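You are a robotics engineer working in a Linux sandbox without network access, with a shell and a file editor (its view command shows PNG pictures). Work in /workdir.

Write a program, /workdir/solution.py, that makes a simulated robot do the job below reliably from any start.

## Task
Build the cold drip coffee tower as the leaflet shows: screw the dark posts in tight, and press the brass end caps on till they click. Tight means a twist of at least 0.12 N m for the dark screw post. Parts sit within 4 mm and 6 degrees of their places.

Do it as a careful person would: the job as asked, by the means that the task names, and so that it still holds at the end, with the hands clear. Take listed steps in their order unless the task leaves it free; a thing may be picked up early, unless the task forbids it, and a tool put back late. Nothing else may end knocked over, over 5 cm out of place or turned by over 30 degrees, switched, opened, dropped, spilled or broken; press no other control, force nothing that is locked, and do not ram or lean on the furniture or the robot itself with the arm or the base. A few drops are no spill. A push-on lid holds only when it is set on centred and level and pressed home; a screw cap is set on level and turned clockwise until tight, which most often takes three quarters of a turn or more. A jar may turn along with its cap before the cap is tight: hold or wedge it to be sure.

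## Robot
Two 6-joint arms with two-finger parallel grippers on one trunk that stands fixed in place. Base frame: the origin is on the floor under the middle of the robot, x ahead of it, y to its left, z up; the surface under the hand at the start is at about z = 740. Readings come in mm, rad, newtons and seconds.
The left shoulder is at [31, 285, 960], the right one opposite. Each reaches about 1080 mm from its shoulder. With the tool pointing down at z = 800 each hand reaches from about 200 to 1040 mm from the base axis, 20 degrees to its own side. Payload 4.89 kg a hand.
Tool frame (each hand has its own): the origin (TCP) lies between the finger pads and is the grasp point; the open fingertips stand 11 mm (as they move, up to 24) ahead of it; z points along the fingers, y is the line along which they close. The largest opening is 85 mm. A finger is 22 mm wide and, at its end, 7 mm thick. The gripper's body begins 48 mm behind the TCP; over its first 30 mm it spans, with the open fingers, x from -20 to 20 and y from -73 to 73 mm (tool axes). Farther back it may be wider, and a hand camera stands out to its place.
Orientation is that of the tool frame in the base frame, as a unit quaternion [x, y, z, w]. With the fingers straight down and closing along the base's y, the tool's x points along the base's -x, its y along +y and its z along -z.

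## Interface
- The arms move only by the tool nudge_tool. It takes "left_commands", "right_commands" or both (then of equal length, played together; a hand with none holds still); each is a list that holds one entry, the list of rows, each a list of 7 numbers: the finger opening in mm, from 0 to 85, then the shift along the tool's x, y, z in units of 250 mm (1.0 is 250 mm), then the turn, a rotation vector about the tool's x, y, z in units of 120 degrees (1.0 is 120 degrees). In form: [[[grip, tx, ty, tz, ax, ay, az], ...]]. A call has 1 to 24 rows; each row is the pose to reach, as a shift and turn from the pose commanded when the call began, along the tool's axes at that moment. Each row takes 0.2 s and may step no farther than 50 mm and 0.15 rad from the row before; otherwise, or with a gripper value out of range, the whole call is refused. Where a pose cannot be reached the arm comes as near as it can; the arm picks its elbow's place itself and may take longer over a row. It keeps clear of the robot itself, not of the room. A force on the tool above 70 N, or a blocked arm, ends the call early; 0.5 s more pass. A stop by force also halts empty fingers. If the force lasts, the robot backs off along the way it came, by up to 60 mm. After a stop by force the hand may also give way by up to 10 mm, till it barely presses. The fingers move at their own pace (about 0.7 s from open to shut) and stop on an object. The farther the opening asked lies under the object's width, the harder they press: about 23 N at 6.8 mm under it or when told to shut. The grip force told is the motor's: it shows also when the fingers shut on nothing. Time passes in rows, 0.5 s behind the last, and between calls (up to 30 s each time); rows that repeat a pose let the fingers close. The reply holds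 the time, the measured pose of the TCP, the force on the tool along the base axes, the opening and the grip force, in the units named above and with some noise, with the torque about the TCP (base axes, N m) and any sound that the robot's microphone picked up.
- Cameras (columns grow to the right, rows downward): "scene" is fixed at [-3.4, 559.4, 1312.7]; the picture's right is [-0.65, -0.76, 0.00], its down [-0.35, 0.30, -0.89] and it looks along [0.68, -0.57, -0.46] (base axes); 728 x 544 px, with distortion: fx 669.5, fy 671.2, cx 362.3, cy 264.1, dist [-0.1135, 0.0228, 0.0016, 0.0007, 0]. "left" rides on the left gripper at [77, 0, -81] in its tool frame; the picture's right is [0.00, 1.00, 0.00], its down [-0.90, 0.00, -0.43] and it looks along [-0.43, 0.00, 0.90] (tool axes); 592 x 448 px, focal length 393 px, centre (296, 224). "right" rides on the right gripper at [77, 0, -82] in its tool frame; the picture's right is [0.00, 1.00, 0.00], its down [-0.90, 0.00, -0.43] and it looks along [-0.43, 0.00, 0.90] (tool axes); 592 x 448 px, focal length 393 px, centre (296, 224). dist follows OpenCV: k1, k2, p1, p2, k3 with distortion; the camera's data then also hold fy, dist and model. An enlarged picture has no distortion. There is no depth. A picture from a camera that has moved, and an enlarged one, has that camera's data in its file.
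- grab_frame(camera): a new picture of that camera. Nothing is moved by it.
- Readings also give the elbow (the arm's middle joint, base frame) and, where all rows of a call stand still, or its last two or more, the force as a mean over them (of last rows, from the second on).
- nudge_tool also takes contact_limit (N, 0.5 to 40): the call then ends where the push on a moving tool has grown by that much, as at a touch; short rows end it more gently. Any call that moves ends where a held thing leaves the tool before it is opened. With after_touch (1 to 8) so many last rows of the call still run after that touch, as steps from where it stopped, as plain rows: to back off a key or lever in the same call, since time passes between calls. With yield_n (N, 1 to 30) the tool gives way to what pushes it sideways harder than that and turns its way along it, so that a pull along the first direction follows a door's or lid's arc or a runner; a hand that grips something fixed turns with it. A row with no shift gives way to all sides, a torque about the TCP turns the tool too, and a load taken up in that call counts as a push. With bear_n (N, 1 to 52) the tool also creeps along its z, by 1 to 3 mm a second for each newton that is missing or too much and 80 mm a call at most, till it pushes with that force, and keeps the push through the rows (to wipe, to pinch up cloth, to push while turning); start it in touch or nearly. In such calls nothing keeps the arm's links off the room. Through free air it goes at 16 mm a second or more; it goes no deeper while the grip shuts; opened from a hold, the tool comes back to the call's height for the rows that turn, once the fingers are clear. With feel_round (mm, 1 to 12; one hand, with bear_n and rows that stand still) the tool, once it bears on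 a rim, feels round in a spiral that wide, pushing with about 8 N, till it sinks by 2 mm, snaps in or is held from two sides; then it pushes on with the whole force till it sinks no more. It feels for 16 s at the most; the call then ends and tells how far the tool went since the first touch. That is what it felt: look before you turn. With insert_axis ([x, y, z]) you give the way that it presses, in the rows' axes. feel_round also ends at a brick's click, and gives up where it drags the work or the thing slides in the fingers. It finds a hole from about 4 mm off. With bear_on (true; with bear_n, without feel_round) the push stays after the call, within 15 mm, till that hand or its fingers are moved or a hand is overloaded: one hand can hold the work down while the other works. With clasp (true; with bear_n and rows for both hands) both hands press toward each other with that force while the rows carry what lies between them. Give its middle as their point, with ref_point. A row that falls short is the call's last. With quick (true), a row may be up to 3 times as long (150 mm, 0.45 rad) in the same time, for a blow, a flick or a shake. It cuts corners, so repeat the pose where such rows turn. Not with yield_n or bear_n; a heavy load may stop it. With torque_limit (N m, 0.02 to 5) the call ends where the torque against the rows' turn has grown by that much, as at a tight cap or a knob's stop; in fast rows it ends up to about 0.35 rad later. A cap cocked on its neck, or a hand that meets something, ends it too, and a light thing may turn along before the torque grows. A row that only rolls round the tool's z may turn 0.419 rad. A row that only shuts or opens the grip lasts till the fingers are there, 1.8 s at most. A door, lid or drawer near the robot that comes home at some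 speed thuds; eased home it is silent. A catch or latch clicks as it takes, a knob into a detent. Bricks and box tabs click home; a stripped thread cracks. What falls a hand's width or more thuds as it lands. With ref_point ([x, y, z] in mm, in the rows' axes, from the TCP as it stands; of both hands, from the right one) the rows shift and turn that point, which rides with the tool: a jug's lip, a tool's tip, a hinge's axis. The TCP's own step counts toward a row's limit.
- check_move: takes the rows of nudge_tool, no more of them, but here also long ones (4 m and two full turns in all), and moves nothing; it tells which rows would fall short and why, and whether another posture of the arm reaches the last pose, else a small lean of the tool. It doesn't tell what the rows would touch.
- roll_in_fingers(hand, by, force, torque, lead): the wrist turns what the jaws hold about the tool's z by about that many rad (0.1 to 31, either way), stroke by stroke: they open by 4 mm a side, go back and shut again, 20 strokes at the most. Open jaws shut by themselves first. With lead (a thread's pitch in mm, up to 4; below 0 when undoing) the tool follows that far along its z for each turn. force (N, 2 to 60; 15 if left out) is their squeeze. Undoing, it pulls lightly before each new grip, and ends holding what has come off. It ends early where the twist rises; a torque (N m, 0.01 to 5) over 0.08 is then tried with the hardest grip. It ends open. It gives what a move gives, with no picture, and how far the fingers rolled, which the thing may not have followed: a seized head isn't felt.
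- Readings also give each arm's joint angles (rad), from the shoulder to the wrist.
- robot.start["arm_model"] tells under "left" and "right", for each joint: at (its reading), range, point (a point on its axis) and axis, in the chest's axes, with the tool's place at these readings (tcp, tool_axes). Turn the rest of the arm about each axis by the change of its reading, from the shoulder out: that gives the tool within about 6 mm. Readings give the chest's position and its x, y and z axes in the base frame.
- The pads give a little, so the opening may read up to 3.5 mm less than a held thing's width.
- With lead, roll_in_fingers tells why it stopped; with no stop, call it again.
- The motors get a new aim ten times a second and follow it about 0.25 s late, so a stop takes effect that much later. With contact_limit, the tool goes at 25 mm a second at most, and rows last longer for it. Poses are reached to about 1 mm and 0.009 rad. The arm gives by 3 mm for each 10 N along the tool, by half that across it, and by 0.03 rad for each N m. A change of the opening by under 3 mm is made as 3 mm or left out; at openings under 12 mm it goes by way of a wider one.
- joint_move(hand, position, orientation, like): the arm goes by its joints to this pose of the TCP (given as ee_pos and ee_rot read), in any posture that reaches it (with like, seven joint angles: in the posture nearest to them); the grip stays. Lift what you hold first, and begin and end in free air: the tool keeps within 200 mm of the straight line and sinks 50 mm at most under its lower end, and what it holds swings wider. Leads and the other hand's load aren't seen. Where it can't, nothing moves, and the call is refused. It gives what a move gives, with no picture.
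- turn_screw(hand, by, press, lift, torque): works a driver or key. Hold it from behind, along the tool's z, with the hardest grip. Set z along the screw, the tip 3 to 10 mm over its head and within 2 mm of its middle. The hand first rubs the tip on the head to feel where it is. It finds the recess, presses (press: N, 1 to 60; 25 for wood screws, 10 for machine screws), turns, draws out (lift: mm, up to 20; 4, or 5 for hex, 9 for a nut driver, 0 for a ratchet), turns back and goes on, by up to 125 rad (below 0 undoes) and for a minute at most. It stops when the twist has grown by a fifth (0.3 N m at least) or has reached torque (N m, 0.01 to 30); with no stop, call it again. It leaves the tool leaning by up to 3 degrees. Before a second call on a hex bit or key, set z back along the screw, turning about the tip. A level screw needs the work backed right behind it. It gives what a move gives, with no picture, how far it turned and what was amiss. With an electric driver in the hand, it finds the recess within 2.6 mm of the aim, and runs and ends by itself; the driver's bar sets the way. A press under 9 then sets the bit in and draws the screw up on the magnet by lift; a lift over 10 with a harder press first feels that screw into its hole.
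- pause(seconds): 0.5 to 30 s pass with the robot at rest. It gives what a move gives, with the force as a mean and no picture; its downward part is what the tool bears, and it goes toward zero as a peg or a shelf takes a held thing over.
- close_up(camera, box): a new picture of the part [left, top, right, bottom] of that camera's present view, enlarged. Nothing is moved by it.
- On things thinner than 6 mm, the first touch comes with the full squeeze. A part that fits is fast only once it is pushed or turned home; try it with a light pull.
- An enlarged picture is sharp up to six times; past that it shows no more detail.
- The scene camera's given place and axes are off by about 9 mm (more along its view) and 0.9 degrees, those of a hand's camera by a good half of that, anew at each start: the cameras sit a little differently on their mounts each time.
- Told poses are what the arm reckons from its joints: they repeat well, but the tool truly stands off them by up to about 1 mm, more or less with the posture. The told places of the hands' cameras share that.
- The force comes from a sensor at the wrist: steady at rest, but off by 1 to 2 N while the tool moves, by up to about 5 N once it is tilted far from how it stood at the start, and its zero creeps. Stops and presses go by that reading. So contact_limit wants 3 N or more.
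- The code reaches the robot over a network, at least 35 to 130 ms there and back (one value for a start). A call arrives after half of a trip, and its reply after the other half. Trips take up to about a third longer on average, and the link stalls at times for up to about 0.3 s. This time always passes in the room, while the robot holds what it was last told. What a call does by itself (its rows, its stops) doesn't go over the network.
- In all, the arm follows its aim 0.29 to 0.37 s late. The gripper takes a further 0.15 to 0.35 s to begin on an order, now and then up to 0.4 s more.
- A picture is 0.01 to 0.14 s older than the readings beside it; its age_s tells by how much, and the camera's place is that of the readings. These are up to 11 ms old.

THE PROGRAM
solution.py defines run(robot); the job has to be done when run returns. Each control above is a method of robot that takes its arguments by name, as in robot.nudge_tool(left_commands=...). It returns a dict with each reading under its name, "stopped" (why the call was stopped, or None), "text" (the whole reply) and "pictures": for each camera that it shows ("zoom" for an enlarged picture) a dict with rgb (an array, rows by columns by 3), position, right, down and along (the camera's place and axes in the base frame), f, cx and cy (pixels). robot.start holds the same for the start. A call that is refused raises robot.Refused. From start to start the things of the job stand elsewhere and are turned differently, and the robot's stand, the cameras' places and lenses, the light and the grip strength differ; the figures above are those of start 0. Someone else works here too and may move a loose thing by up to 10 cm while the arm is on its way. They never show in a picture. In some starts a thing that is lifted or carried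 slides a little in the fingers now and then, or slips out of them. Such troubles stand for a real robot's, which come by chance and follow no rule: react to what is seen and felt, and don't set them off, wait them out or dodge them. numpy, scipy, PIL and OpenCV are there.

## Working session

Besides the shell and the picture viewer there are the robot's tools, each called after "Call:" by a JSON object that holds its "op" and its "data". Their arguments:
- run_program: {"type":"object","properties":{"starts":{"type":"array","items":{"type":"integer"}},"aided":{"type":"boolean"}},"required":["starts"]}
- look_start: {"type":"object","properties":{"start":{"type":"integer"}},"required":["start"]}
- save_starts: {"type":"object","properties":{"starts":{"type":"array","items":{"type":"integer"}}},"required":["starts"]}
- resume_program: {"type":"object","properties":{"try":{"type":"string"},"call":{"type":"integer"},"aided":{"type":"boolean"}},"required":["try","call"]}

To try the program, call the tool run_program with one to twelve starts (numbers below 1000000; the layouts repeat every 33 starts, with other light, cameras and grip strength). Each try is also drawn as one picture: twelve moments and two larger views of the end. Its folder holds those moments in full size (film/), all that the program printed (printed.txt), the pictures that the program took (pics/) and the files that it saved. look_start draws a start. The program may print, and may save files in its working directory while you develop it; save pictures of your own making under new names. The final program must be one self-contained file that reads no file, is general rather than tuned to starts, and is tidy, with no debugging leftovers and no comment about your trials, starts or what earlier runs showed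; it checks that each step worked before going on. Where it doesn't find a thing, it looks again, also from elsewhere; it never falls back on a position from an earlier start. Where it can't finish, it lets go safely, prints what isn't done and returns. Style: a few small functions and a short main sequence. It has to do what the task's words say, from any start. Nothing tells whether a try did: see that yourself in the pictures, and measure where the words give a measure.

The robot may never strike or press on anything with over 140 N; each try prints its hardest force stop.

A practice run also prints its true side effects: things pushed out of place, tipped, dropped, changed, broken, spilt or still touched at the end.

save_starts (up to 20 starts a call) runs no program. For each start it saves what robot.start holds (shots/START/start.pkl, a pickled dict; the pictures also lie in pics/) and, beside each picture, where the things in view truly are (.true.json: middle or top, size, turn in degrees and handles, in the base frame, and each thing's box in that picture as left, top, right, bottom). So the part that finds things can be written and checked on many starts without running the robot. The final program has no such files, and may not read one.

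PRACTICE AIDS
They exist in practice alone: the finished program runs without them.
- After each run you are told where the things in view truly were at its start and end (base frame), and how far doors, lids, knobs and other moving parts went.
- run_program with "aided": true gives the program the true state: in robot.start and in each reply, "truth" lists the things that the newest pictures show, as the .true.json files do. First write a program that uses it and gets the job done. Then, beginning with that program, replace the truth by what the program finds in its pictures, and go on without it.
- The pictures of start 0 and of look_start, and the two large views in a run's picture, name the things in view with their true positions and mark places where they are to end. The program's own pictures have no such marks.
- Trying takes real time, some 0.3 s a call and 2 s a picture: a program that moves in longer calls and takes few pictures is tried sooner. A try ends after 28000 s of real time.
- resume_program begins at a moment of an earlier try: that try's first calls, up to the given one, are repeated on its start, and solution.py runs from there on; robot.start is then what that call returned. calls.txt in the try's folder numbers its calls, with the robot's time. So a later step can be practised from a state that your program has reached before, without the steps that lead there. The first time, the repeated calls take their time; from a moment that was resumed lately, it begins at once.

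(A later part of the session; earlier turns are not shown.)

```bash
cd /workdir && cat dev/p7_*.py
```

```text
# ---------------------------------------------------------------- looking round

def sweep(room, again=False):
    """Pictures of the whole table, each hand taking its own side; again, they are taken from other places."""
    rows = [(x, y) for x, ys in ((550, (330, 550, 110)), (760, (110, 330, 550)), (970, (550, 330, 110))) for y in ys]
    views = []
    for hand in sorted(room.hands, key=lambda h: abs(h.pose[1, 3])):
        make_way(room, hand)
        hand.set_grip(85)
        for k, (x, y) in enumerate(rows):
            point = np.array([x - 60 * again, hand.side * (y - 110 * again), TABLE])
            views += look(room, hand, point, 470, 35 * DEG * ((k + again) % 3 - 1))
    return views


def lacking(room, kinds):
    return [kind for k, kind in enumerate(kinds) if kinds[:k].count(kind) >= len(room.of_kind(kind))]


def search(room, views, kinds):
    """Finds the things that are not known yet, with more pictures where these don't show them."""
    for again in (False, True):
        if again and lacking(room, kinds):
            views += sweep(room, again)
        hints = [room.goal(seat) for seat in room.seats if room.of_kind(BASE) and seat.part not in room.things]
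        for kind in lacking(room, kinds):
            thing = find(kind, views, room.table, room.things, hints[:1])
            room.things += [thing] if thing else []


def taken_by(hand, views):
    return [view for view in views if view.hand is hand]


def first_survey(room):
    """Learns the cameras' colours and mounts, the table's extent and where everything is."""
    views = sweep(room)
    for hand in room.hands:
        hand.table_tint = table_tint(taken_by(hand, views))
    room.table = table_top(views)
    room.things = rough_boards(views, room.table)
    for hand in 2 * room.hands:
        calibrate(hand, taken_by(hand, views), room.things, [])
    search(room, views, BOARDS)
    if lacking(room, BOARDS):
        raise Trouble('the base and the plates are not all in sight')
    room.table = table_top(views)
    search(room, views, KIT)
    room.things += [Thing(BATTEN, plate.pose @ pose((x, 0, -14))) for plate in room.of_kind(PLATE) for x in (-50, 50)]
    room.floor = TABLE
    for hand in room.hands[::-1]:
        make_way(room, hand)
        plate = max(room.of_kind(PLATE), key=lambda t: hand.side * t.middle[1])
        for yaw in (-110, -40, 40, 110):
            views += look(room, hand, plate.middle, 240, yaw * DEG)
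        calibrate(hand, taken_by(hand, views), room.of_kind(BASE, PLATE), room.things)
    recheck(room, views)
    search(room, views, KIT)


def recheck(room, views):
    """Refits everything to the pictures, and forgets what is no longer where it was."""
    tower = room.tower()
    if tower and follow(tower, facing(tower[0], views), room.things, sliding(12, 10 * DEG)) < SEEN:
        room.things.remove(tower[0])
        base = find(BASE, views, room.table, room.others(*tower), [])
        room.things += [base] if base else []
        for seat in room.seats:
            if base and seat.part in tower:
                seat.part.pose = room.goal(seat)
    for thing in room.others(*room.of_kind(BATTEN, BASE)):
        near = facing(thing, views)
        if thing in tower:
            gone = thing.kind.colours[0] != 'glass' and match([thing], near, room.things) < SEEN / 2
        else:
            gone = not follow([thing], near, room.things, leeway(thing, 8)) > SURE
        if gone:
            room.things.remove(thing)
    room.measured_by = None


def survey(room):
    views = sweep(room)
    recheck(room, views)
    search(room, views, KIT)


def measure_tower(room, hand, views, screens, reach):
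    """Fits the tower to pictures of this hand; gives the match."""
    tower = room.tower()
    plain = [thing for thing in tower if thing.kind in (BASE, PLATE, DARK_POST, PALE_POST)]
    before = tower[0].pose
    score = follow(plain, views, screens, sliding(reach, reach / 2 * DEG))
    for thing in tower:
        if thing not in plain:
            thing.pose = tower[0].pose @ inv(before) @ thing.pose
    room.measured_by = hand if score > SEEN else room.measured_by
    return score


def inspect_tower(room, hand):
    make_way(room, hand)
    top = max(thing.pose[2, 3] for thing in room.tower() if thing.kind in (BASE, PLATE))
    views = look(room, hand, np.r_[room.tower()[0].middle[:2], top + 10], 340)
    if measure_tower(room, hand, views, room.things, 8) < SEEN:
        raise Trouble('the tower is not where it was')


def seams_shown(post, view):
    """How sharply brass begins and ends in the picture just where it does on the post."""
    near, total = unit(apply(inv(post.pose), view.pose[:3, 3]) * [1, 1, 0]), 0.0
    for sign, z, radii in SEAMS.get(post.kind, ()):
        below, above, *bounds = view.pixels(apply(post.pose, UP * z + [-UP, UP, *np.outer(radii, near)]))
        way = unit(above - below)
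        at = max(bounds, key=lambda pixel: pixel @ way)
        patch = np.arange(1, 11)[:, None, None] * way + np.outer([-3, 0, 3], way[::-1] * [1, -1])
        brass = [sample(view.colour(('brass',)), at + side * patch).mean() for side in (1, -1)]
        total += sign * (brass[0] - brass[1]) if view.shows(at, 10) else 0.4
    return total


def inspect_load(hand, view):
    """Sees how the part has slid and swung in the fingers since it was gripped; gives it as it stands in the room."""
    first, held = hand.first_sight
    gripped = Thing(hand.load.kind, first.tool @ held)
    before, pinch = edges_in([gripped], [first], []), UP * apply(inv(held), UP * finger_tip(hand.width))[2]

    def slipped(slide, swing, tool=view.tool):
        return Thing(gripped.kind, tool @ held @ pose(pinch, (0, swing, 0)) @ pose(-pinch - UP * slide))

    def likeness(slip):
        part, motion = slipped(*slip), slipped(*slip, first.tool).pose @ inv(gripped.pose)
        as_before = [e.telling((e.pattern(first, e.points) * e.pattern(view, apply(motion, e.points))).mean(1), gripped)
                     for e in before]
        as_shaped = [e.telling(e.pattern(view, e.points)[:, 6:11].max(1), part) for e in edges_in([part], [view], [])]
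        return sum(as_before) + 0.15 * sum(as_shaped) + 0.02 * seams_shown(part, view) - 2e-5 * abs(slip[0]) - 0.02 * abs(slip[1])

    swung = product(np.arange(12, 36, 0.5), np.arange(-16, 17) * DEG) if gripped.kind in SEAMS else ()
    swung = sorted(swung, key=lambda slip: -seams_shown(slipped(*slip), view))[:80]
    slip = max([*product(np.arange(-4, 36, 0.5), [0]), *swung], key=likeness)
    hand.load, hand.slide = slipped(*slip, np.eye(4)), slip[0]
    return slipped(*slip)


# ---------------------------------------------------------------- handling

PITCH, THREAD, TIGHT = 1.25, 8.0, 0.2     # the dark posts' thread: mm a turn, length, and N m to reach
CARRIERS = {BASKET: FUNNEL, SCREEN: BASKET, LID: GLOBE}
SIDESTEPS = [(0, 0), (0, 0), (2, 0), (-2, 0), (0, 2), (0, -2), (4, 0), (-4, 0), *product((2.5, -2.5), repeat=2), (6, 0), (-6, 0)]


def reach_for(room, plan):
    """Brings the open fingers round the part, having seen from near that it is there."""
    hand, thing, expected = plan.hand, plan.thing, plan.thing.pose
    room.tried.append(plan)
    make_way(room, hand)
    hand.set_grip(min(plan.hold.opening, 85))
    travel(room, hand, backed(plan.pick), feel=50)
    if not follow([thing], [hand.picture()], room.things, leeway(thing, 7)) > SEEN:
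        raise Trouble(f'the {thing.kind.name} is not where it was')
    aim = thing.pose @ inv(expected) @ plan.pick
    hand.move(backed(aim, 45), 1.0, step=5, contact_limit=12)
    hand.glide(aim, 4, contact_limit=8)
    if norm(hand.pose[:3, 3] - aim[:3, 3]) > 4:
        raise Trouble(f'the fingers met something on their way to the {thing.kind.name}')


def pick_up(room, plan):
    hand, thing = plan.hand, plan.thing
    reach_for(room, plan)
    hand.set_grip(plan.hold.width - SQUEEZE)
    if hand.squeeze < 1 or abs(hand.width - plan.hold.width) > 5:
        raise Trouble(f'the fingers did not close on the {thing.kind.name}')
    room.things.remove(thing)
    hand.load, hand.came_from = Thing(thing.kind, inv(plan.hold.tool)), raised(hand.pose, plan.lift)
    hand.first_sight = hand.picture(), hand.load.pose
    hand.move(hand.came_from, step=6)


def aim_at(hand, goal):
    """The pose of the tool, turned as little as may be, that puts the part in the fingers at the goal."""
    part = hand.pose @ hand.load.pose
    spin = yaw_of(inv(goal) @ part)
    spin -= wrap(spin, np.pi) if hand.load.kind is PLATE else 0
    return goal @ upright(0, 0, 0, spin) @ inv(hand.load.pose)


def lower(hand, aim):
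    """Goes down till the part bears on something; gives how far above the aim that is."""
    for _ in range(2):
        if hand.pose[2, 3] < aim[2, 3] + 8 or not hand.glide(raised(aim, 5), 3, contact_limit=6):
            if not hand.glide(raised(aim, -10), 1.2, contact_limit=5):
                return -np.inf
        if hand.pose[2, 3] < aim[2, 3] + 2:
            break
    return hand.pose[2, 3] - aim[2, 3]


def release(room, hand):
    """Opens the fingers and backs away; gives the part that was in them."""
    part = hand.load and Thing(hand.load.kind, hand.pose @ hand.load.pose)
    room.things += [part] if part else []
    hand.load = None
    hand.set_grip(min(hand.width + SPARE, 85))
    hand.glide(backed(hand.pose), 8, contact_limit=15)
    return part


def put_down(room, hand, above):
    """Takes the part to that pose, sets it down on what is beneath and lets go."""
    travel(room, hand, above)
    hand.glide(raised(above, TABLE - above[2, 3]), 3, contact_limit=5)
    release(room, hand)


def screw_tight(hand, foot, stroke):
    """Turns the post that stands between the fingers clockwise, stroke by stroke, till it is tight."""
    start, turned, slack = hand.pose, 0.0, hand.twist

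    def at(angle):
        return pose(foot - UP * min(PITCH * (turned + angle) / (2 * np.pi), THREAD)) @ upright(0, 0, 0, -angle) @ pose(-foot) @ start

    angles = np.linspace(0, stroke, int(stroke / 0.13) + 2)[1:]
    while turned < 1.5 * 2 * np.pi * THREAD / PITCH:
        hand.grip = 0.0
        stopped = hand.play([hand.pose] + [at(a) for a in angles], torque_limit=TIGHT)
        if abs(hand.width - 22) > 3:
            raise Trouble('the post is no longer between the fingers')
        for _ in range(12 * stopped):
            if hand.twist - slack > TIGHT:
                return
            hand.play([pose(foot) @ upright(0, 0, 0, -0.04) @ pose(-foot) @ hand.pose])
        angle = wrap(yaw_of(start) - yaw_of(hand.pose) - stroke / 2) + stroke / 2
        start = raised(start, -max(hand.slide, 0) * (turned == 0))
        back = [raised(at(a), -PITCH * (angle - a) / (2 * np.pi)) for a in np.linspace(angle, 0, len(angles) + 2)[1:]]
        hand.grip = 33.0
        hand.play([hand.pose] + back)
        turned, slack = turned + angle, hand.twist
    raise Trouble('the post does not get tight')


def press_home(hand):
    """Presses the cap down till it clicks; tells whether it did."""
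    hand.set_grip(0)
    for force in (14, 24):
        if 'snap' not in hand.heard and 'click' not in hand.heard:
            hand.glide(raised(hand.pose, -14), 0.8, contact_limit=force)
    return 'snap' in hand.heard or 'click' in hand.heard


def seat_goal(room, seat, view, screens):
    """Where the part belongs: in the mouth of the part below it if it has one, else at its place over the base."""
    goal = room.goal(seat)
    for below in room.of_kind(CARRIERS.get(seat.kind)):
        follow([below], [view], screens, sliding(2.5))
        goal = moved(goal, [*(below.middle - goal[:3, 3])[:2], 0])
    return goal


def fit_in(room, plan, seat):
    """Lowers the held part into its seat; where it catches, tries again a little to the side."""
    hand, start = plan.hand, THREAD * (seat.kind is DARK_POST)
    travel(room, hand, raised(plan.place, plan.drop))
    for ahead, aside in SIDESTEPS:
        view = hand.picture()
        screens = room.things + [inspect_load(hand, view)]
        if measure_tower(room, hand, [view], screens, 4) < SEEN:
            raise Trouble('the tower is not where it was')
        goal = seat_goal(room, seat, view, screens)
        closing = hand.pose[:3, 1] * [1, 1, 0]
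        aim = aim_at(hand, moved(goal, ahead * np.cross(UP, closing) + aside * closing + start * UP))
        hand.move(raised(aim, plan.drop - start), 0.6, step=6)
        hand.heard = ''
        high = lower(hand, aim)
        if -10 < high < 4.5 and (seat.kind is not CAP or press_home(hand)):
            return goal
        hand.move(raised(aim, plan.drop - start), step=6)
    raise Trouble(f'the {seat.kind.name} does not go into its place')


def confirm(room, hand, seat, part):
    """Sees that the part is in its seat, and notes it there."""
    view = hand.picture()
    measure_tower(room, hand, [view], room.things, 5)
    seated = Thing(seat.kind, room.goal(seat))
    score = follow([part], [view], room.things, sliding(4))
    astray = norm(part.middle - seated.middle) > 4
    if (match([seated], [view], room.others(part)) if astray else score) < SEEN:
        raise Trouble(f'the {seat.kind.name} is not seen in its place')
    seat.part, room.tried = part, []
    if astray or seat.kind in (DARK_POST, PALE_POST, CAP):
        part.pose = seated.pose


def install(room, plan, seat):
    """Brings one part to its seat, makes it fast and sees that it is there."""
    hand = plan.hand
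    if room.measured_by is not hand:
        inspect_tower(room, hand)
    goal = room.goal(seat)
    if seat.kind is DARK_POST and norm(plan.thing.middle - apply(goal, DARK_POST.middle)) < THREAD + 2:
        reach_for(room, plan._replace(pick=moved(plan.place, plan.thing.pose[:3, 3] - goal[:3, 3])))
        part, hand.slide = plan.thing, 0.0
    else:
        pick_up(room, plan)
        goal = fit_in(room, plan, seat)
        part, hand.load = Thing(seat.kind, hand.pose @ hand.load.pose), None
        room.things.append(part)
    if seat.kind is DARK_POST:
        screw_tight(hand, part.pose[:3, 3], plan.stroke)
    release(room, hand)
    part.pose = goal
    confirm(room, hand, seat, part)


def stopovers(room, thing):
    """Poses in which the part may be set down for a while: on its holder or upright first, then less and less so."""
    kind, things = thing.kind, room.others(thing)
    yield from (T for T in perches(kind, room.others(*room.tower()))
                if all(norm(t.middle - apply(T, kind.middle)) > 40 for t in things if t.kind.tilts[1:]))
    spots = np.array([(x, y, TABLE + 45) for x in np.arange(room.table[:, 0].min() + 70, 850, 30) for y in range(-480, 481, 30)])
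    room_at = np.min([t.gap(spots) for t in things] + [norm(spots - room.tower()[0].middle) - 130], 0)
    merit, best = np.minimum(room_at, 110) - 0.06 * norm(spots - [620, 0, TABLE]), []
    for spot in spots[np.argsort(-merit)]:
        best += [spot] if len(best) < 4 and all(norm(spot - other) > 120 for other in best) else []
    tilts = [0] * (kind is not DARK_POST) + [30, 60] * (kind in (SCREEN, LID)) + kind.tilts[1:3]
    for tilt, (x, y, _) in product((tilt for tilt in tilts if tilt < 140), best):
        for yaw in (180, 120, 240, 60, 300, 0) if tilt else (0,):
            yield resting(kind, x, y, TABLE, tilt * DEG, yaw * DEG)


def way_aside(room, thing, goal):
    """A plan and a pose that put the part out of the way and, given a goal, make a better start for it; or None."""
    options, later, at_least = grips(room, thing), room.having(room.others(thing)), None
    for spot in stopovers(room, thing) if thing.kind is not PLATE else ():
        plan = best_plan(room, options, spot)
        if plan and (goal is None or tilt_of(spot) < tilt_of(thing.pose) - 0.7
                     or easiest(later, grips(later, Thing(thing.kind, spot)), goal, thing.kind is DARK_POST)):
            return plan, spot
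        at_least = at_least or plan and (plan, spot)
    return at_least


def set_aside(room, thing, goal=None):
    """Moves the part to such a pose; tells whether there was one."""
    plan, spot = way_aside(room, thing, goal) or (None, None)
    if plan:
        pick_up(room, plan)
        travel(room, plan.hand, raised(plan.place, plan.drop))
        inspect_load(plan.hand, plan.hand.picture())
        aim = aim_at(plan.hand, spot)
        plan.hand.move(raised(aim, plan.drop), 1.0, step=6)
        lower(plan.hand, aim)
        release(room, plan.hand)
    return bool(plan)


def in_the_way(room, thing):
    """Whether a loose part lies on the tower, or so near that it could not be taken once the tower has grown."""
    gap = BASE.gap(apply(inv(room.tower()[0].pose), thing.middle) * [1, 1, 0])
    empty = [seat for seat in room.seats if seat.part not in room.things]
    turn = next((k for k, seat in enumerate(empty) if seat.kind is thing.kind), 0)
    if turn == 0 or gap > 150:
        return False
    grown = [Thing(seat.kind, room.goal(seat)) for seat in empty[:turn]]
    later = room.having(room.things + grown)
    return gap <= 0 or not (thing.kind is PALE_POST or best_plan(later, grips(later, thing), room.goal(empty[turn])))


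def make_room(room):
    for thing in room.others(*room.tower()):
        if isinstance(thing.kind, Round) and in_the_way(room, thing):
            set_aside(room, thing)


def advance(room, seat):
    """One move towards filling the seat: puts a part in, or lays one where it is easier to take."""
    goal = room.goal(seat)
    loose = [t for t in room.others(*room.tower()) if t.kind is seat.kind]
    if not loose:
        raise Trouble(f'no {seat.kind.name} is to be found')
    at_hand = [t for t in loose if norm((t.pose - goal)[:2, 3]) < 25]
    plan = best_plan(room, grips(room, *(at_hand or loose)), goal, seat.kind is DARK_POST)
    if plan:
        install(room, plan, seat)
    elif not any(set_aside(room, thing, goal) for thing in loose):
        raise Trouble(f'the {seat.kind.name} can not be brought to its place')


def clear_hand(room, hand):
    """Puts back what the hand still holds and draws it away."""
    if hand.load:
        hand.glide(raised(hand.pose, 40), 6)
        put_down(room, hand, hand.came_from)
    elif room.clearance(hand, hand.pose[None], hand_balls(hand.width), room.things)[0] < 20:
        release(room, hand)


def seats_on(base):
    """The leaflet's steps, one part at a time; of four like parts the farthest goes in first."""
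    return [Seat(kind, (x, y, z)) for kind, places, z in STEPS
            for x, y in sorted(places, key=lambda place: -apply(base.pose, [*place, 0])[0])]


def build(room):
    """Fills the seats in their order; after any trouble it looks at the whole table again."""
    tries, upset, fresh = Counter(), False, True
    while True:
        seat = next((seat for seat in room.seats if seat.part not in room.things), None)
        if seat is None or tries[seat] == 12:
            return
        tries[seat] += 1
        try:
            if upset:
                for hand in room.hands:
                    clear_hand(room, hand)
                survey(room)
                upset, fresh = False, True
            elif not room.of_kind(BASE):
                raise Trouble('the base is not to be found')
            elif fresh:
                make_room(room)
                fresh = False
            else:
                advance(room, seat)
        except Trouble as trouble:
            print(f'Trouble: {trouble}.')
            upset = True


def withdraw(room):
    """Ends with both hands empty and away from the work, as far as that can be done."""
    for hand in sorted(room.hands, key=lambda h: h.side * h.pose[1, 3]):
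        for step in (clear_hand, lambda room, hand: hand.load and put_down(room, hand, hand.pose), park):
            try:
                step(room, hand)
            except Trouble as trouble:
                print(f'Trouble: {trouble}.')


def run(robot):
    room = Room(robot)
    try:
        first_survey(room)
        room.seats = seats_on(*room.of_kind(BASE))
        build(room)
    except Trouble as trouble:
        print(f'Stopped: {trouble}.')
    withdraw(room)
    missing = [seat.kind.name for seat in room.seats if seat.part not in room.things]
    print('The tower is built.' if room.seats and not missing else f'Not built in: {", ".join(missing) or "any part"}.')
```

```bash
cd /workdir && cat dev/hooks.py; cat dev/off.py; cat dev/sv.py; cat dev/sp.py; cat lg.sh sl.sh ed.py
```

```text
# ================= dev hooks =================
import builtins, time, pickle, functools, traceback, os
_t0=time.time(); _S={'t':0,'pic':0,'room':None,'calls':0}
def log(*a):
    builtins.print('[%4.0f|%4.0f|c%d]'%(time.time()-_t0,_S['t'],_S['calls']),*a,file=open('log.txt','a'))
def print(*a): log('PRINT',*a); builtins.print(*a)
def P(T): return '(%.1f %.1f %.1f y%.1f t%.1f)'%(*T[:3,3],yaw_of(T)/DEG,tilt_of(T)/DEG)
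def Q(h,T): q=h.config(T); return '(%.1f %.1f %.1f y%.0f t%.0f)'%(*q[:3],q[3]/DEG,q[4]/DEG)
def wrapf(name,fmt,owner=None):
    f=getattr(owner,name) if owner else globals()[name]
    def g(*a,**k):
        t=time.process_time(); r=f(*a,**k); m=fmt(r,*a,**k)
        if m: log(name,m,'%.1fs'%(time.process_time()-t) if time.process_time()-t>1 else '')
        return r
    setattr(owner,name,g) if owner else globals().__setitem__(name,g)
_read=Hand.read
def _rd(s,r): _read(s,r); _S['t']=r['t']; s.last=r
Hand.read=_rd
_play=Hand.play
def _pl(s,poses,**k):
    _S['calls']+=1
    try: return _play(s,poses,**k)
    finally:
        r=s.last
        log('  play',s.name[0],len(poses),k or '',Q(s,s.pose),'err',(s.pose-poses[-1])[:3,3].round(1),'g%.0f w%.1f sq%.0f'%(s.grip,s.width,s.squeeze),r[s.name+'_ft_force'],'tw',s.twist,r.get('heard') or '',(r['stopped'] or '')[-60:])
Hand.play=_pl
KINDS={k.name:k for k in KIT+[BATTEN]}
def snap(room): return dict(things=[(t.kind.name,t.pose) for t in room.things],tower=[room.things.index(t) for t in room.tower()],table=room.table,floor=room.floor,
    seats=[(s.kind.name,s.offset,room.things.index(s.part) if s.part in room.things else None) for s in room.seats],
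    hands=[dict(name=h.name,mount=h.mount,mount_error=h.mount_error,table_tint=h.table_tint,width=h.width,grip=h.grip,pose=h.pose,load=h.load and (h.load.kind.name,h.load.pose)) for h in room.hands])
_pic=Hand.picture
def _pi(s):
    _S['calls']+=1; r=s.robot.grab_frame(camera=s.name); v=View(s,r['pictures'][s.name]); _S['truth']=r.get('truth'); v.n=_S['calls']; log('  picture',s.name,v.n)
    pickle.dump((v.n,s.name,snap(_S['room'])),open('states.pkl','ab')); return v
Hand.picture=_pi
_ri=Room.__init__
def _rinit(s,r): _ri(s,r); _S['room']=s
Room.__init__=_rinit
_follow=follow
def follow(group,views,screens,freedom,pivot=None):
    b=group[0].pose; r=_follow(group,views,screens,freedom,pivot); a=group[0].pose
    log(' follow',group[0].kind.name,len(group),'views',len(views),'score %.2f'%r,'moved',(apply(a,group[0].kind.middle)-apply(b,group[0].kind.middle)).round(1),(turn_of(a@inv(b))/DEG).round(1),P(a),terr(group[0])); return r
wrapf('find',lambda r,kind,views,table,known,hints=():kind.name+' '+(P(r.pose)+' %.2f'%match([r],facing(r,views),known) if r else 'NONE'))
wrapf('calibrate',lambda r,h,*a:'%s %s %s'%(h.name,h.mount_error[:3,3].round(1),(turn_of(h.mount_error)/DEG).round(2)))
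wrapf('best_plan',lambda p,room,parts,goal,*a:(parts[0].thing.kind.name if parts else '')+(' cost %.1f %s w%.0f hc%.1f from %s pick %s lift %d place %s drop %d stroke %.1f'%(p.cost,p.hand.name,p.hold.width,p.hold.cost,P(p.thing.pose),Q(p.hand,p.pick),p.lift,Q(p.hand,p.place),p.drop,p.stroke) if p else ' NONE'))
wrapf('lower',lambda r,*a:'high %.1f'%r)
wrapf('press_home',lambda r,*a:str(r))
wrapf('screw_tight',lambda r,h,*a:'done twist %.2f'%h.twist)
wrapf('install',lambda r,room,plan,seat:'DONE '+seat.kind.name+' '+P(seat.part.pose))
wrapf('set_aside',lambda r,room,t,*a:t.kind.name+' '+str(r))
def terr(t):
    T=_S.get('truth')
    if not T: return ''
    T=T['things'] if isinstance(T,dict) else T
    x=min(T,key=lambda x:norm(t.middle-x['centre'])); d=x['centre']-t.middle
    return 'TRUE%s t%s'%(d.round(1),x.get('tilt')) if norm(d)<30 else ''
def _slid(r,h,v):
    h0=Thing(r.kind,v.tool@h.first_sight[1]); sw=turn_of(inv(h.first_sight[1])@h.load.pose)[1]/DEG; return '%s slid %.1f nominal %s'%(r.kind.name,h.slide,terr(h0))+(' swing %.0f'%sw if abs(sw)>.1 else '')
wrapf('inspect_load',_slid)
wrapf('in_the_way',lambda r,room,t:t.kind.name if r else '')
_run=run
def run(robot):
    try: (globals().get('DEVRUN') or _run)(robot)
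    except BaseException: log(traceback.format_exc()); raise
import glob,sys,time
for m in sorted(glob.glob('/workdir/dev/p[1-7]_*.py')): exec(compile(open(m).read(),m,'exec'))
exec(open('/workdir/dev/util.py').read())
sys.path.insert(0,'/workdir'); from truth import truth
KINDS={k.name:k for k in KIT+[BATTEN]}
def P(T): return '(%.1f %.1f %.1f y%.1f t%.1f)'%(*T[:3,3],yaw_of(T)/DEG,tilt_of(T)/DEG)
def states(run):
    f=open(run+'/states.pkl','rb'); out={}
    while True:
        try: n,name,s=pickle.load(f); out[n]=(name,s)
        except EOFError: return out
def room_of(s):
    r=Room.__new__(Room); r.things=[Thing(KINDS[k],T) for k,T in s['things']]; r.table=s['table']; r.floor=s['floor']; r.hands=[]; r.measured_by=None; r.seats=[]; r.tried=[]
    for k,o,i in s['seats']:
        q=Seat(KINDS[k],o[:3,3]); q.part=None if i is None else r.things[i]; r.seats.append(q)
    for d in s['hands']:
        h=Hand.__new__(Hand); h.__dict__.update(d); h.side=1 if h.name=='left' else -1; h.force=np.zeros(3); h.load=d['load'] and Thing(KINDS[d['load'][0]],d['load'][1]); r.hands.append(h)
    return r
def picfile(run,n):
    S=sorted(states(run)); F=[f for f in sorted(glob.glob(run+'/pics/*.png'),key=lambda f:int(os.path.basename(f).split('_')[0])) if '/000_' not in f]
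    return F[S.index(n)]
def view_at(run,n,room=None,S=None):
    S=S or states(run); name,s=S[n]; room=room or room_of(s); h=[h for h in room.hands if h.name==name][0]
    w=h.width; h.width=[d for d in s['hands'] if d['name']==name][0]['width']
    F=[f for f in sorted(glob.glob(run+'/pics/*.png'),key=lambda f:int(os.path.basename(f).split('_')[0])) if '/000_' not in f]
    p=loadpic(F[sorted(S).index(n)]); v=View(h,p); v.rgb=p['rgb']; v.n=n; h.width=w
    return room,v
def draw(v,things,screens=None,col=(255,0,0),im=None,k=1):
    im=cv2.resize(v.rgb,None,fx=k,fy=k,interpolation=cv2.INTER_CUBIC) if im is None else im
    for e in edges_in(things,[v],things if screens is None else screens): dots(im,(e.at+.5)*k-.5,col,0.8)
    cv2.putText(im,str(v.n),(5,18),0,.6,(255,255,0),2)
    return im
def crop(v,im,p,size,k=1):
    u=v.pixels(p)*k; s=int(size*k); M=np.float32([[1,0,s-u[0]],[0,1,s-u[1]]])
    return cv2.warpAffine(im,M,(2*s,2*s))
# sv.py run after n1 n2 ... : pictures n drawn with the world known at picture 'after'
exec(open('/workdir/dev/off.py').read())
run='runs/'+sys.argv[1]; S=states(run); ns=sorted(S); room=room_of(S[min(n for n in ns if n>=int(sys.argv[2]))][1]); ims=[]
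for a in sys.argv[3:]:
    if a.startswith('@'):
        p=np.array([*map(float,a[1:].split(',')),780]); k=ns.index(min(n for n in ns if n>=int(sys.argv[2])))
        V=[view_at(run,n,room,S)[1] for n in ns[max(0,k-26):k]]
        ims+=[draw(v,room.things) for v in facing(Thing(CAP,pose(p)),V,3)]
    else: ims.append(draw(view_at(run,int(a),room,S)[1],room.things))
sheet(ims,'pics/v.png',3,592)
# sp.py run n... : held part pictures, model as stored at the next picture
exec(open('/workdir/dev/off.py').read())
run='runs/'+sys.argv[1]; S=states(run); ns=sorted(S); ims=[]
for a in sys.argv[2:]:
    n=int(a); room,v=view_at(run,n,None,S); h=v.hand; nxt=[d for d in S[ns[min(ns.index(n)+1,len(ns)-1)]][1]['hands'] if d['name']==h.name][0]['load']
    L=[Thing(h.load.kind,v.tool@(nxt[1] if nxt else h.load.pose))] if h.load else room.things
    ims.append(draw(v,L)[:,100:492])
sheet(ims,'pics/v.png',5,350)
#!/bin/bash
# lg.sh run from to [all]
awk -v a=$2 -v b=$3 '{match($0,/\|c[0-9]+\]/); n=substr($0,RSTART+2,RLENGTH-3)+0; if(n>=a&&n<=b)print}' runs/$1/log.txt | { if [ -z "$4" ]; then grep -v "  play\|  picture\|views 6"; else grep -v "  picture"; fi; } | sed 's/^\[ *[0-9]*| *[0-9]*|//; s/  */ /g; s/ views 1 score//; s/\[0. 0. 0.\] //; s/\[ 0. 0. -0.\] //' | cut -c1-${W:-175}
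for r in "$@"; do echo "== $r"; grep "inspect_load\|lower \|PRINT\|press_home" runs/$r/log.txt | sed 's/^\[ *[0-9]*| *[0-9]*|//; s/inspect_load //; s/nominal //; s/TRUE//; s/  */ /g; s/\[ /[/; s/ *$//; s/c[0-9]*\] lower high/H/; s/c[0-9]*\] press_home/P/' | tr '\n' ' ' | sed 's/ c\([0-9]*\)\]/ |\1/g'; echo; done
def sub(p,a,b,n=1):
    p='/workdir/dev/'+p if '/' not in p else p; s=open(p).read()
    assert s.count(a)>=1,(p,a[:60])
    assert n==0 or s.count(a)==n,(p,a[:60],s.count(a))
    open(p,'w').write(s.replace(a,b))
def fn(p,name,new):
    import re
    p='/workdir/dev/'+p; s=open(p).read()
    m=re.search(r'^( *)def %s\(.*?\n(?=\n*\1\S|\n+\S|\Z)'%name,s,re.S|re.M) ; assert m,name
    ind=m.group(1); L=s[m.start():].split('\n'); k=1
    while k<len(L) and (not L[k].strip() or L[k].startswith(ind+' ')): k+=1
    while not L[k-1].strip(): k-=1
    open(p,'w').write(s[:m.start()]+new.strip('\n')+'\n'+'\n'.join(L[k:]))
```

```bash
cd /workdir && python dev/sv.py 020_start7 589 @684,412 596 && ./lg.sh 020_start7 540 640 | head -80
```

```text
c540] follow base 10 0.73 moved [ 0. 0. -0.2] (661.1 -100.8 740.0 y-25.2 t0.0) TRUE[-1.1 0.8 0. ] t0
c540] follow plate 1 0.79 moved [-0.5 -0. 0. ] (660.6 -100.8 1011.0 y-25.1 t0.0) TRUE[-0.6 0.8 -1. ] t0
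c540] install DONE plate (660.6 -100.8 1011.0 y-25.1 t0.0) 2.7s
c540] best_plan cap cost 2.9 left w22 hc2.6 from (708.8 433.6 740.0 y0.0 t0.0) pick (706.0 432.9 770.7 y15 t15) lift 35 place (742.8 -89.6 1051.7 y-25 t15) drop 35 stroke 0.0 
c544] follow cap 1 0.82 moved [-0.2 0. 0. ] (708.6 433.6 740.0 y0.0 t0.0) 
c550] PRINT Trouble: the part slipped out of the fingers.
c589] find cap (683.6 411.8 740.0 y0.0 t0.0) 0.63 
c589] best_plan cap cost 2.9 left w22 hc2.6 from (683.6 411.8 740.0 y0.0 t0.0) pick (680.8 411.1 770.7 y15 t15) lift 35 place (742.0 -89.5 1051.7 y-25 t15) drop 35 stroke 0.0 
c592] follow base 11 0.76 moved [0.2 0.1 0. ] (660.5 -100.7 740.0 y-25.2 t0.0) TRUE[-0.5 0.7 0. ] t0
c596] follow cap 1 0.36 moved [-2.2 1.6 0. ] (681.3 413.4 740.0 y0.0 t0.0) 
c599] PRINT Trouble: the fingers did not close on the cap.
c639] best_plan cap cost 4.2 left w22 hc2.6 from (759.3 353.2 740.0 y0.0 t0.0) pick (762.1 353.9 770.7 y15 t-15) lift 35 place (743.7 -88.0 1051.7 y110 t-15) drop 35 stroke 0.
```

View /workdir/pics/v.png

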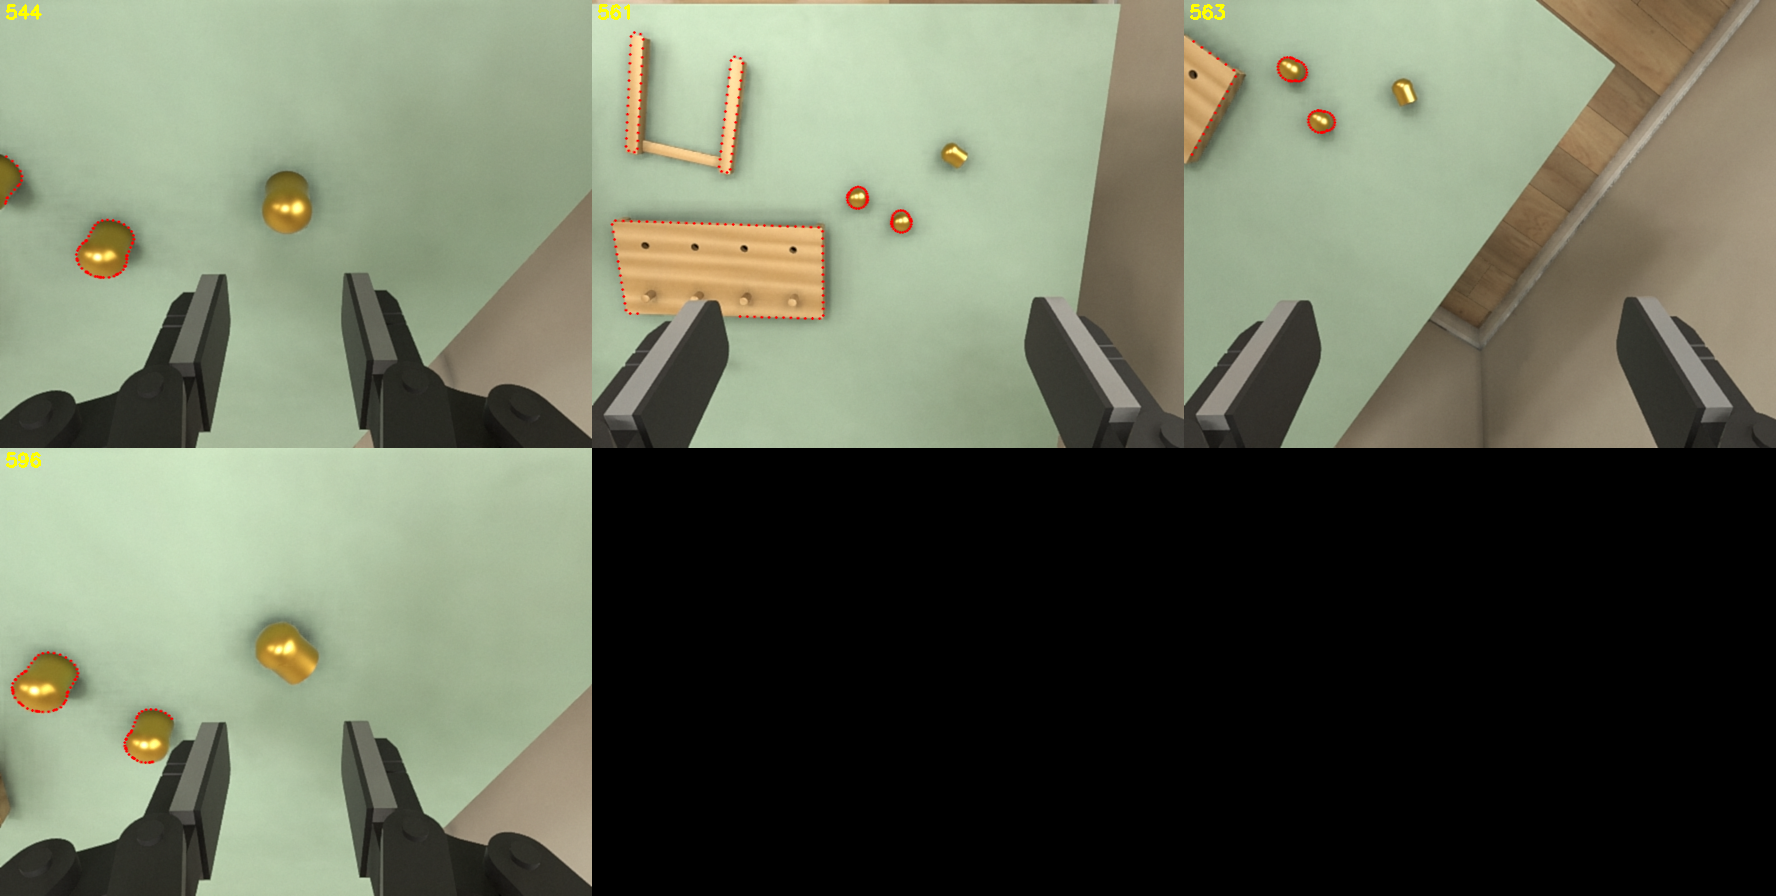

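```bash
cd /workdir && ./lg.sh 020_start20 370 470 | head -50; python dev/sv.py 020_start20 425 425 432 451; grep -n "picture" runs/020_start20/log.txt | awk -F'picture' '{print $2}' | awk '$2>370 && $2<470' | tr '\n' ' '
```

```text
c373] lower high 2.0 
c376] follow base 6 0.75 moved [-0. -0.4 0. ] (686.6 -19.6 740.0 y-18.2 t0.0) TRUE[-0.6 -0.4 0. ] t0
c376] follow funnel 1 0.80 moved [ 0.9 -0.2 0. ] (687.5 -19.4 845.0 y-18.3 t0.0) TRUE[-0.5 -0.6 0. ] t0
c376] install DONE funnel (687.5 -19.4 845.0 y-18.3 t0.0) 1.6s
c376] best_plan basket cost 2.3 right w48 hc2.0 from (859.5 -411.9 740.0 y0.0 t0.0) pick (857.4 -411.4 817.1 y-15 t15) lift 35 place (684.5 -20.0 956.1 y12 t15) drop 85 stroke
c380] follow basket 1 0.66 moved [-0.9 -0.1 0. ] (858.7 -412.0 740.0 y0.0 t0.0) TRUE[ 0.3 -0. 0. ] t0
c386] PRINT Trouble: the part slipped out of the fingers.
c425] find basket (777.1 -409.3 764.4 y-118.4 t89.3) 0.70 4.0s
c425] find lid (849.1 -549.3 740.0 y0.0 t0.0) 0.85 1.3s
c425] best_plan globe cost 2.3 left w54 hc2.0 from (880.5 42.7 740.0 y0.0 t0.0) pick (878.7 43.2 872.0 y-15 t15) lift 45 place (684.8 -18.5 1112.0 y-18 t15) drop 65 stroke 0.0
c425] best_plan basket cost 4.5 right w48 hc1.9 from (777.1 -409.3 764.4 y-118.4 t89.3) pick (743.2 -474.0 772.5 y-118 t-29) lift 35 place (679.5 -20.6 952.2 y12 t60) drop 85 
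c428] follow base 6 0.79 moved [-0.5 0. 0. ] [ 0. 0. -0.1] (686.1 -19.1 740.0 y-18.3 t0.0) TRUE[-0.1 -0.9 0. ] t0
c432] follow basket 1 0.78 moved [0.7 0.2 0.9] [ 0.2 -0.1 -0.1] (777.9 -409.1 765.4 y-118.8 t89.5) TRUE[-0.6 0. -1.7] t90
c443] inspect_load basket slid -0.5 nominal TRUE[20.5 4.6 4.6] t37 
c443] follow base 6 0.39 moved [ 1.2 -0.4 0. ] [ 0. 0. -0.3] (687.3 -19.5 740.0 y-18.5 t0.0) TRUE[-1.3 -0.5 0. ] t0
c443] follow funnel 1 0.79 moved [0.8 0.1 0. ] (689.1 -19.3 845.0 y-18.6 t0.0) TRUE[-2.1 -0.7 0. ] t0
c448] lower high 0.9 
c451] follow base 6 0.57 moved [0.4 0.2 0. ] [ 0. 0. -0.3] (687.8 -19.3 740.0 y-18.8 t0.0) TRUE[-1.8 -0.7 0. ] t0
c451] follow basket 1 0.42 moved [2.4 0.5 0. ] (691.5 -18.7 879.0 y-18.5 t0.0) TRUE[ -5.5 0.7 -26. ] t0
c451] install DONE basket (691.5 -18.7 879.0 y-18.5 t0.0) 3.2s
c451] best_plan screen cost 3.5 right w12 hc3.3 from (697.1 -488.4 740.0 y0.0 t0.0) pick (697.1 -488.4 779.3 y-15 t-0) lift 35 place (687.8 -19.3 978.3 y26 t-0) drop 35 stroke
c455] follow screen 1 0.84 moved [ 0.2 -0. 0. ] (697.3 -488.4 740.0 y0.0 t0.0) TRUE[-0.3 -0.6 -0.5] t0
c460] PRINT Trouble: the part slipped out of the fingers.
 right 376  right 380  right 384  right 389  right 391  right 393  right 395  right 397  right 399  right 401  right 403  right 405  left 409  left 411  left 413  left 415  left 417  left 419  left 421  left 423  left 425  right 428  right 432  right 436  right 443  right 451  right 455  right 459  left 463  left 465  left 467  left 469 
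```

View /workdir/pics/v.png

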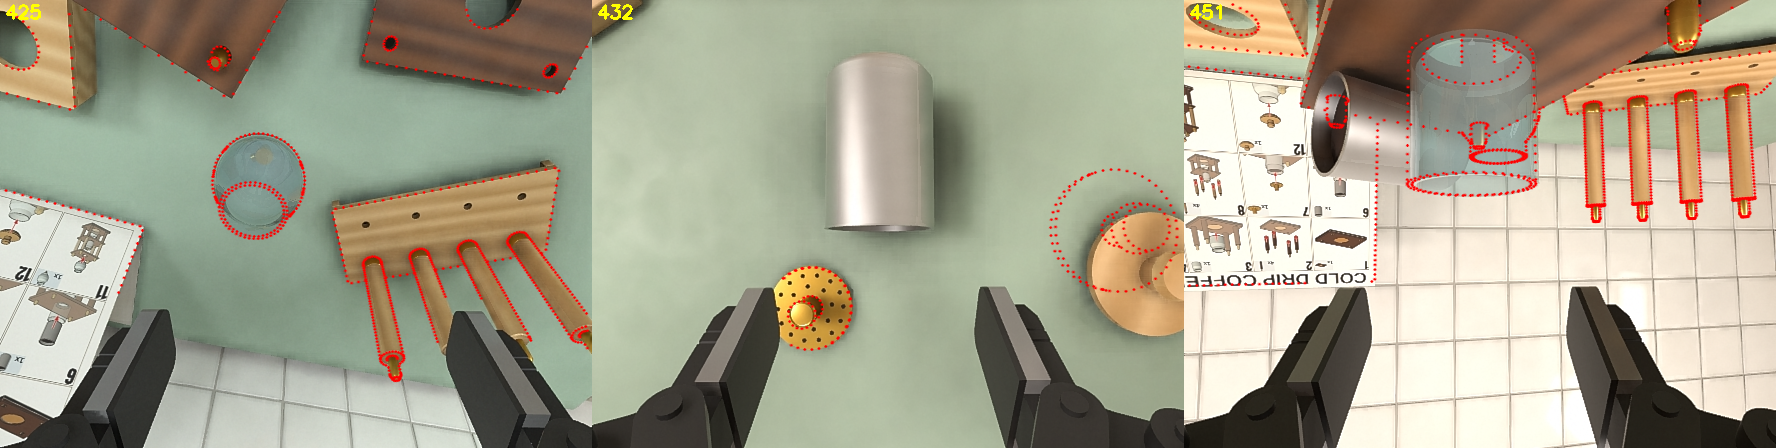

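```bash
cd /workdir && ./lg.sh 020_start20 432 450 all; python dev/sp.py 020_start20 436 443
```

```text
c432] follow basket 1 0.78 moved [0.7 0.2 0.9] [ 0.2 -0.1 -0.1] (777.9 -409.1 765.4 y-118.8 t89.5) TRUE[-0.6 0. -1.7] t90
c433] play r 7 {'contact_limit': 12} (733.4 -492.9 812.9 y-118 t-30) err [-0.2 0.4 0.4] g61 w60.9 sq0 [1.8, -0.7, 0.8] tw 0.1 
c434] play r 14 {'contact_limit': 8} (744.1 -474.3 772.4 y-118 t-30) err [ 0.2 -0.6 -0.9] g61 w60.9 sq0 [1.5, -0.7, 0.3] tw 0.08 
c435] play r 1 (744.0 -474.3 772.7 y-118 t-30) err [-0.1 0. 0.3] g44 w47.9 sq6 [1.9, -1.1, 0.9] tw 0.11 
c437] play r 8 (744.3 -473.9 807.8 y-118 t-30) err [0.3 0.4 0.1] g44 w47.3 sq4 [1.5, -0.8, -0.6] tw 0.07 
c438] play r 8 (744.7 -473.7 877.6 y-118 t-30) err [ 0.4 0.2 -0.2] g44 w47.3 sq4 [1.5, -1.3, -1.1] tw 0.08 
c439] play r 20 (724.9 -336.4 878.0 y-53 t15) err [ 0.1 -0.2 0.3] g44 w47.3 sq4 [-0.6, 0.6, -0.5] tw -0.01 
c440] play r 20 (705.3 -198.6 877.2 y12 t60) err [ 0.3 0.2 -0.6] g44 w47.3 sq5 [1.1, -0.5, -0.7] tw 0.05 
c441] play r 14 (704.7 -199.2 1037.0 y11 t60) err [-0.3 -0.4 -0.2] g44 w47.3 sq4 [0.9, -0.6, -1.3] tw 0.06 
c442] play r 15 (679.6 -20.1 1036.5 y12 t60) err [ 0.1 0.5 -0.7] g44 w47.3 sq4 [0.8, -0.9, -0.4] tw 0.09 
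c443] inspect_load basket slid -0.5 nominal TRUE[20.5 4.6 4.6] t37 
c443] follow base 6 0.39 moved [ 1.2 -0.4 0. ] [ 0. 0. -0.3] (687.3 -19.5 740.0 y-18.5 t0.0) TRUE[-1.3 -0.5 0. ] t0
c443] follow funnel 1 0.79 moved [0.8 0.1 0. ] (689.1 -19.3 845.0 y-18.6 t0.0) TRUE[-2.1 -0.7 0. ] t0
c444] play r 3 (682.2 -21.4 1036.6 y13 t60) err [ 0.2 -0.7 -0.1] g44 w47.3 sq4 [0.7, -0.8, -0.3] tw 0.06 
c445] play r 3 (681.7 -20.3 1036.9 y12 t60) err [-0.3 0.4 0.2] g44 w47.3 sq4 [1.4, -0.6, -0.2] tw 0.07 
c446] play r 16 {'contact_limit': 6} (682.0 -20.7 996.8 y12 t60) err [ 0.2 -0.2 0. ] g44 w47.3 sq4 [1.1, -0.2, 0.3] tw 0.03 
c447] play r 16 {'contact_limit': 6} (681.8 -20.5 957.0 y12 t60) err [-0.2 0.2 0.3] g44 w47.3 sq4 [1.4, -0.4, 1.6] tw 0.05 
c448] play r 15 {'contact_limit': 5} (681.5 -20.6 952.6 y11 t60) err [-0.5 0.1 10.9] g44 w47.3 sq4 [0.2, -0.3, 1.4] tw 0.03 ose now lies on the row's line, as far along as the
c448] lower high 0.9 
c449] play r 1 (681.6 -20.7 952.6 y11 t60) err [ 0.1 -0.1 0. ] g60 w60.9 sq0 [1.1, -0.4, -0.4] tw 0.05 
c450] play r 11 {'contact_limit': 15} (622.9 -32.9 987.8 y11 t60) err [ 0.5 -0. -0.1] g60 w60.9 sq0 [1.1, -0.3, 0.6] tw 0.03 
```

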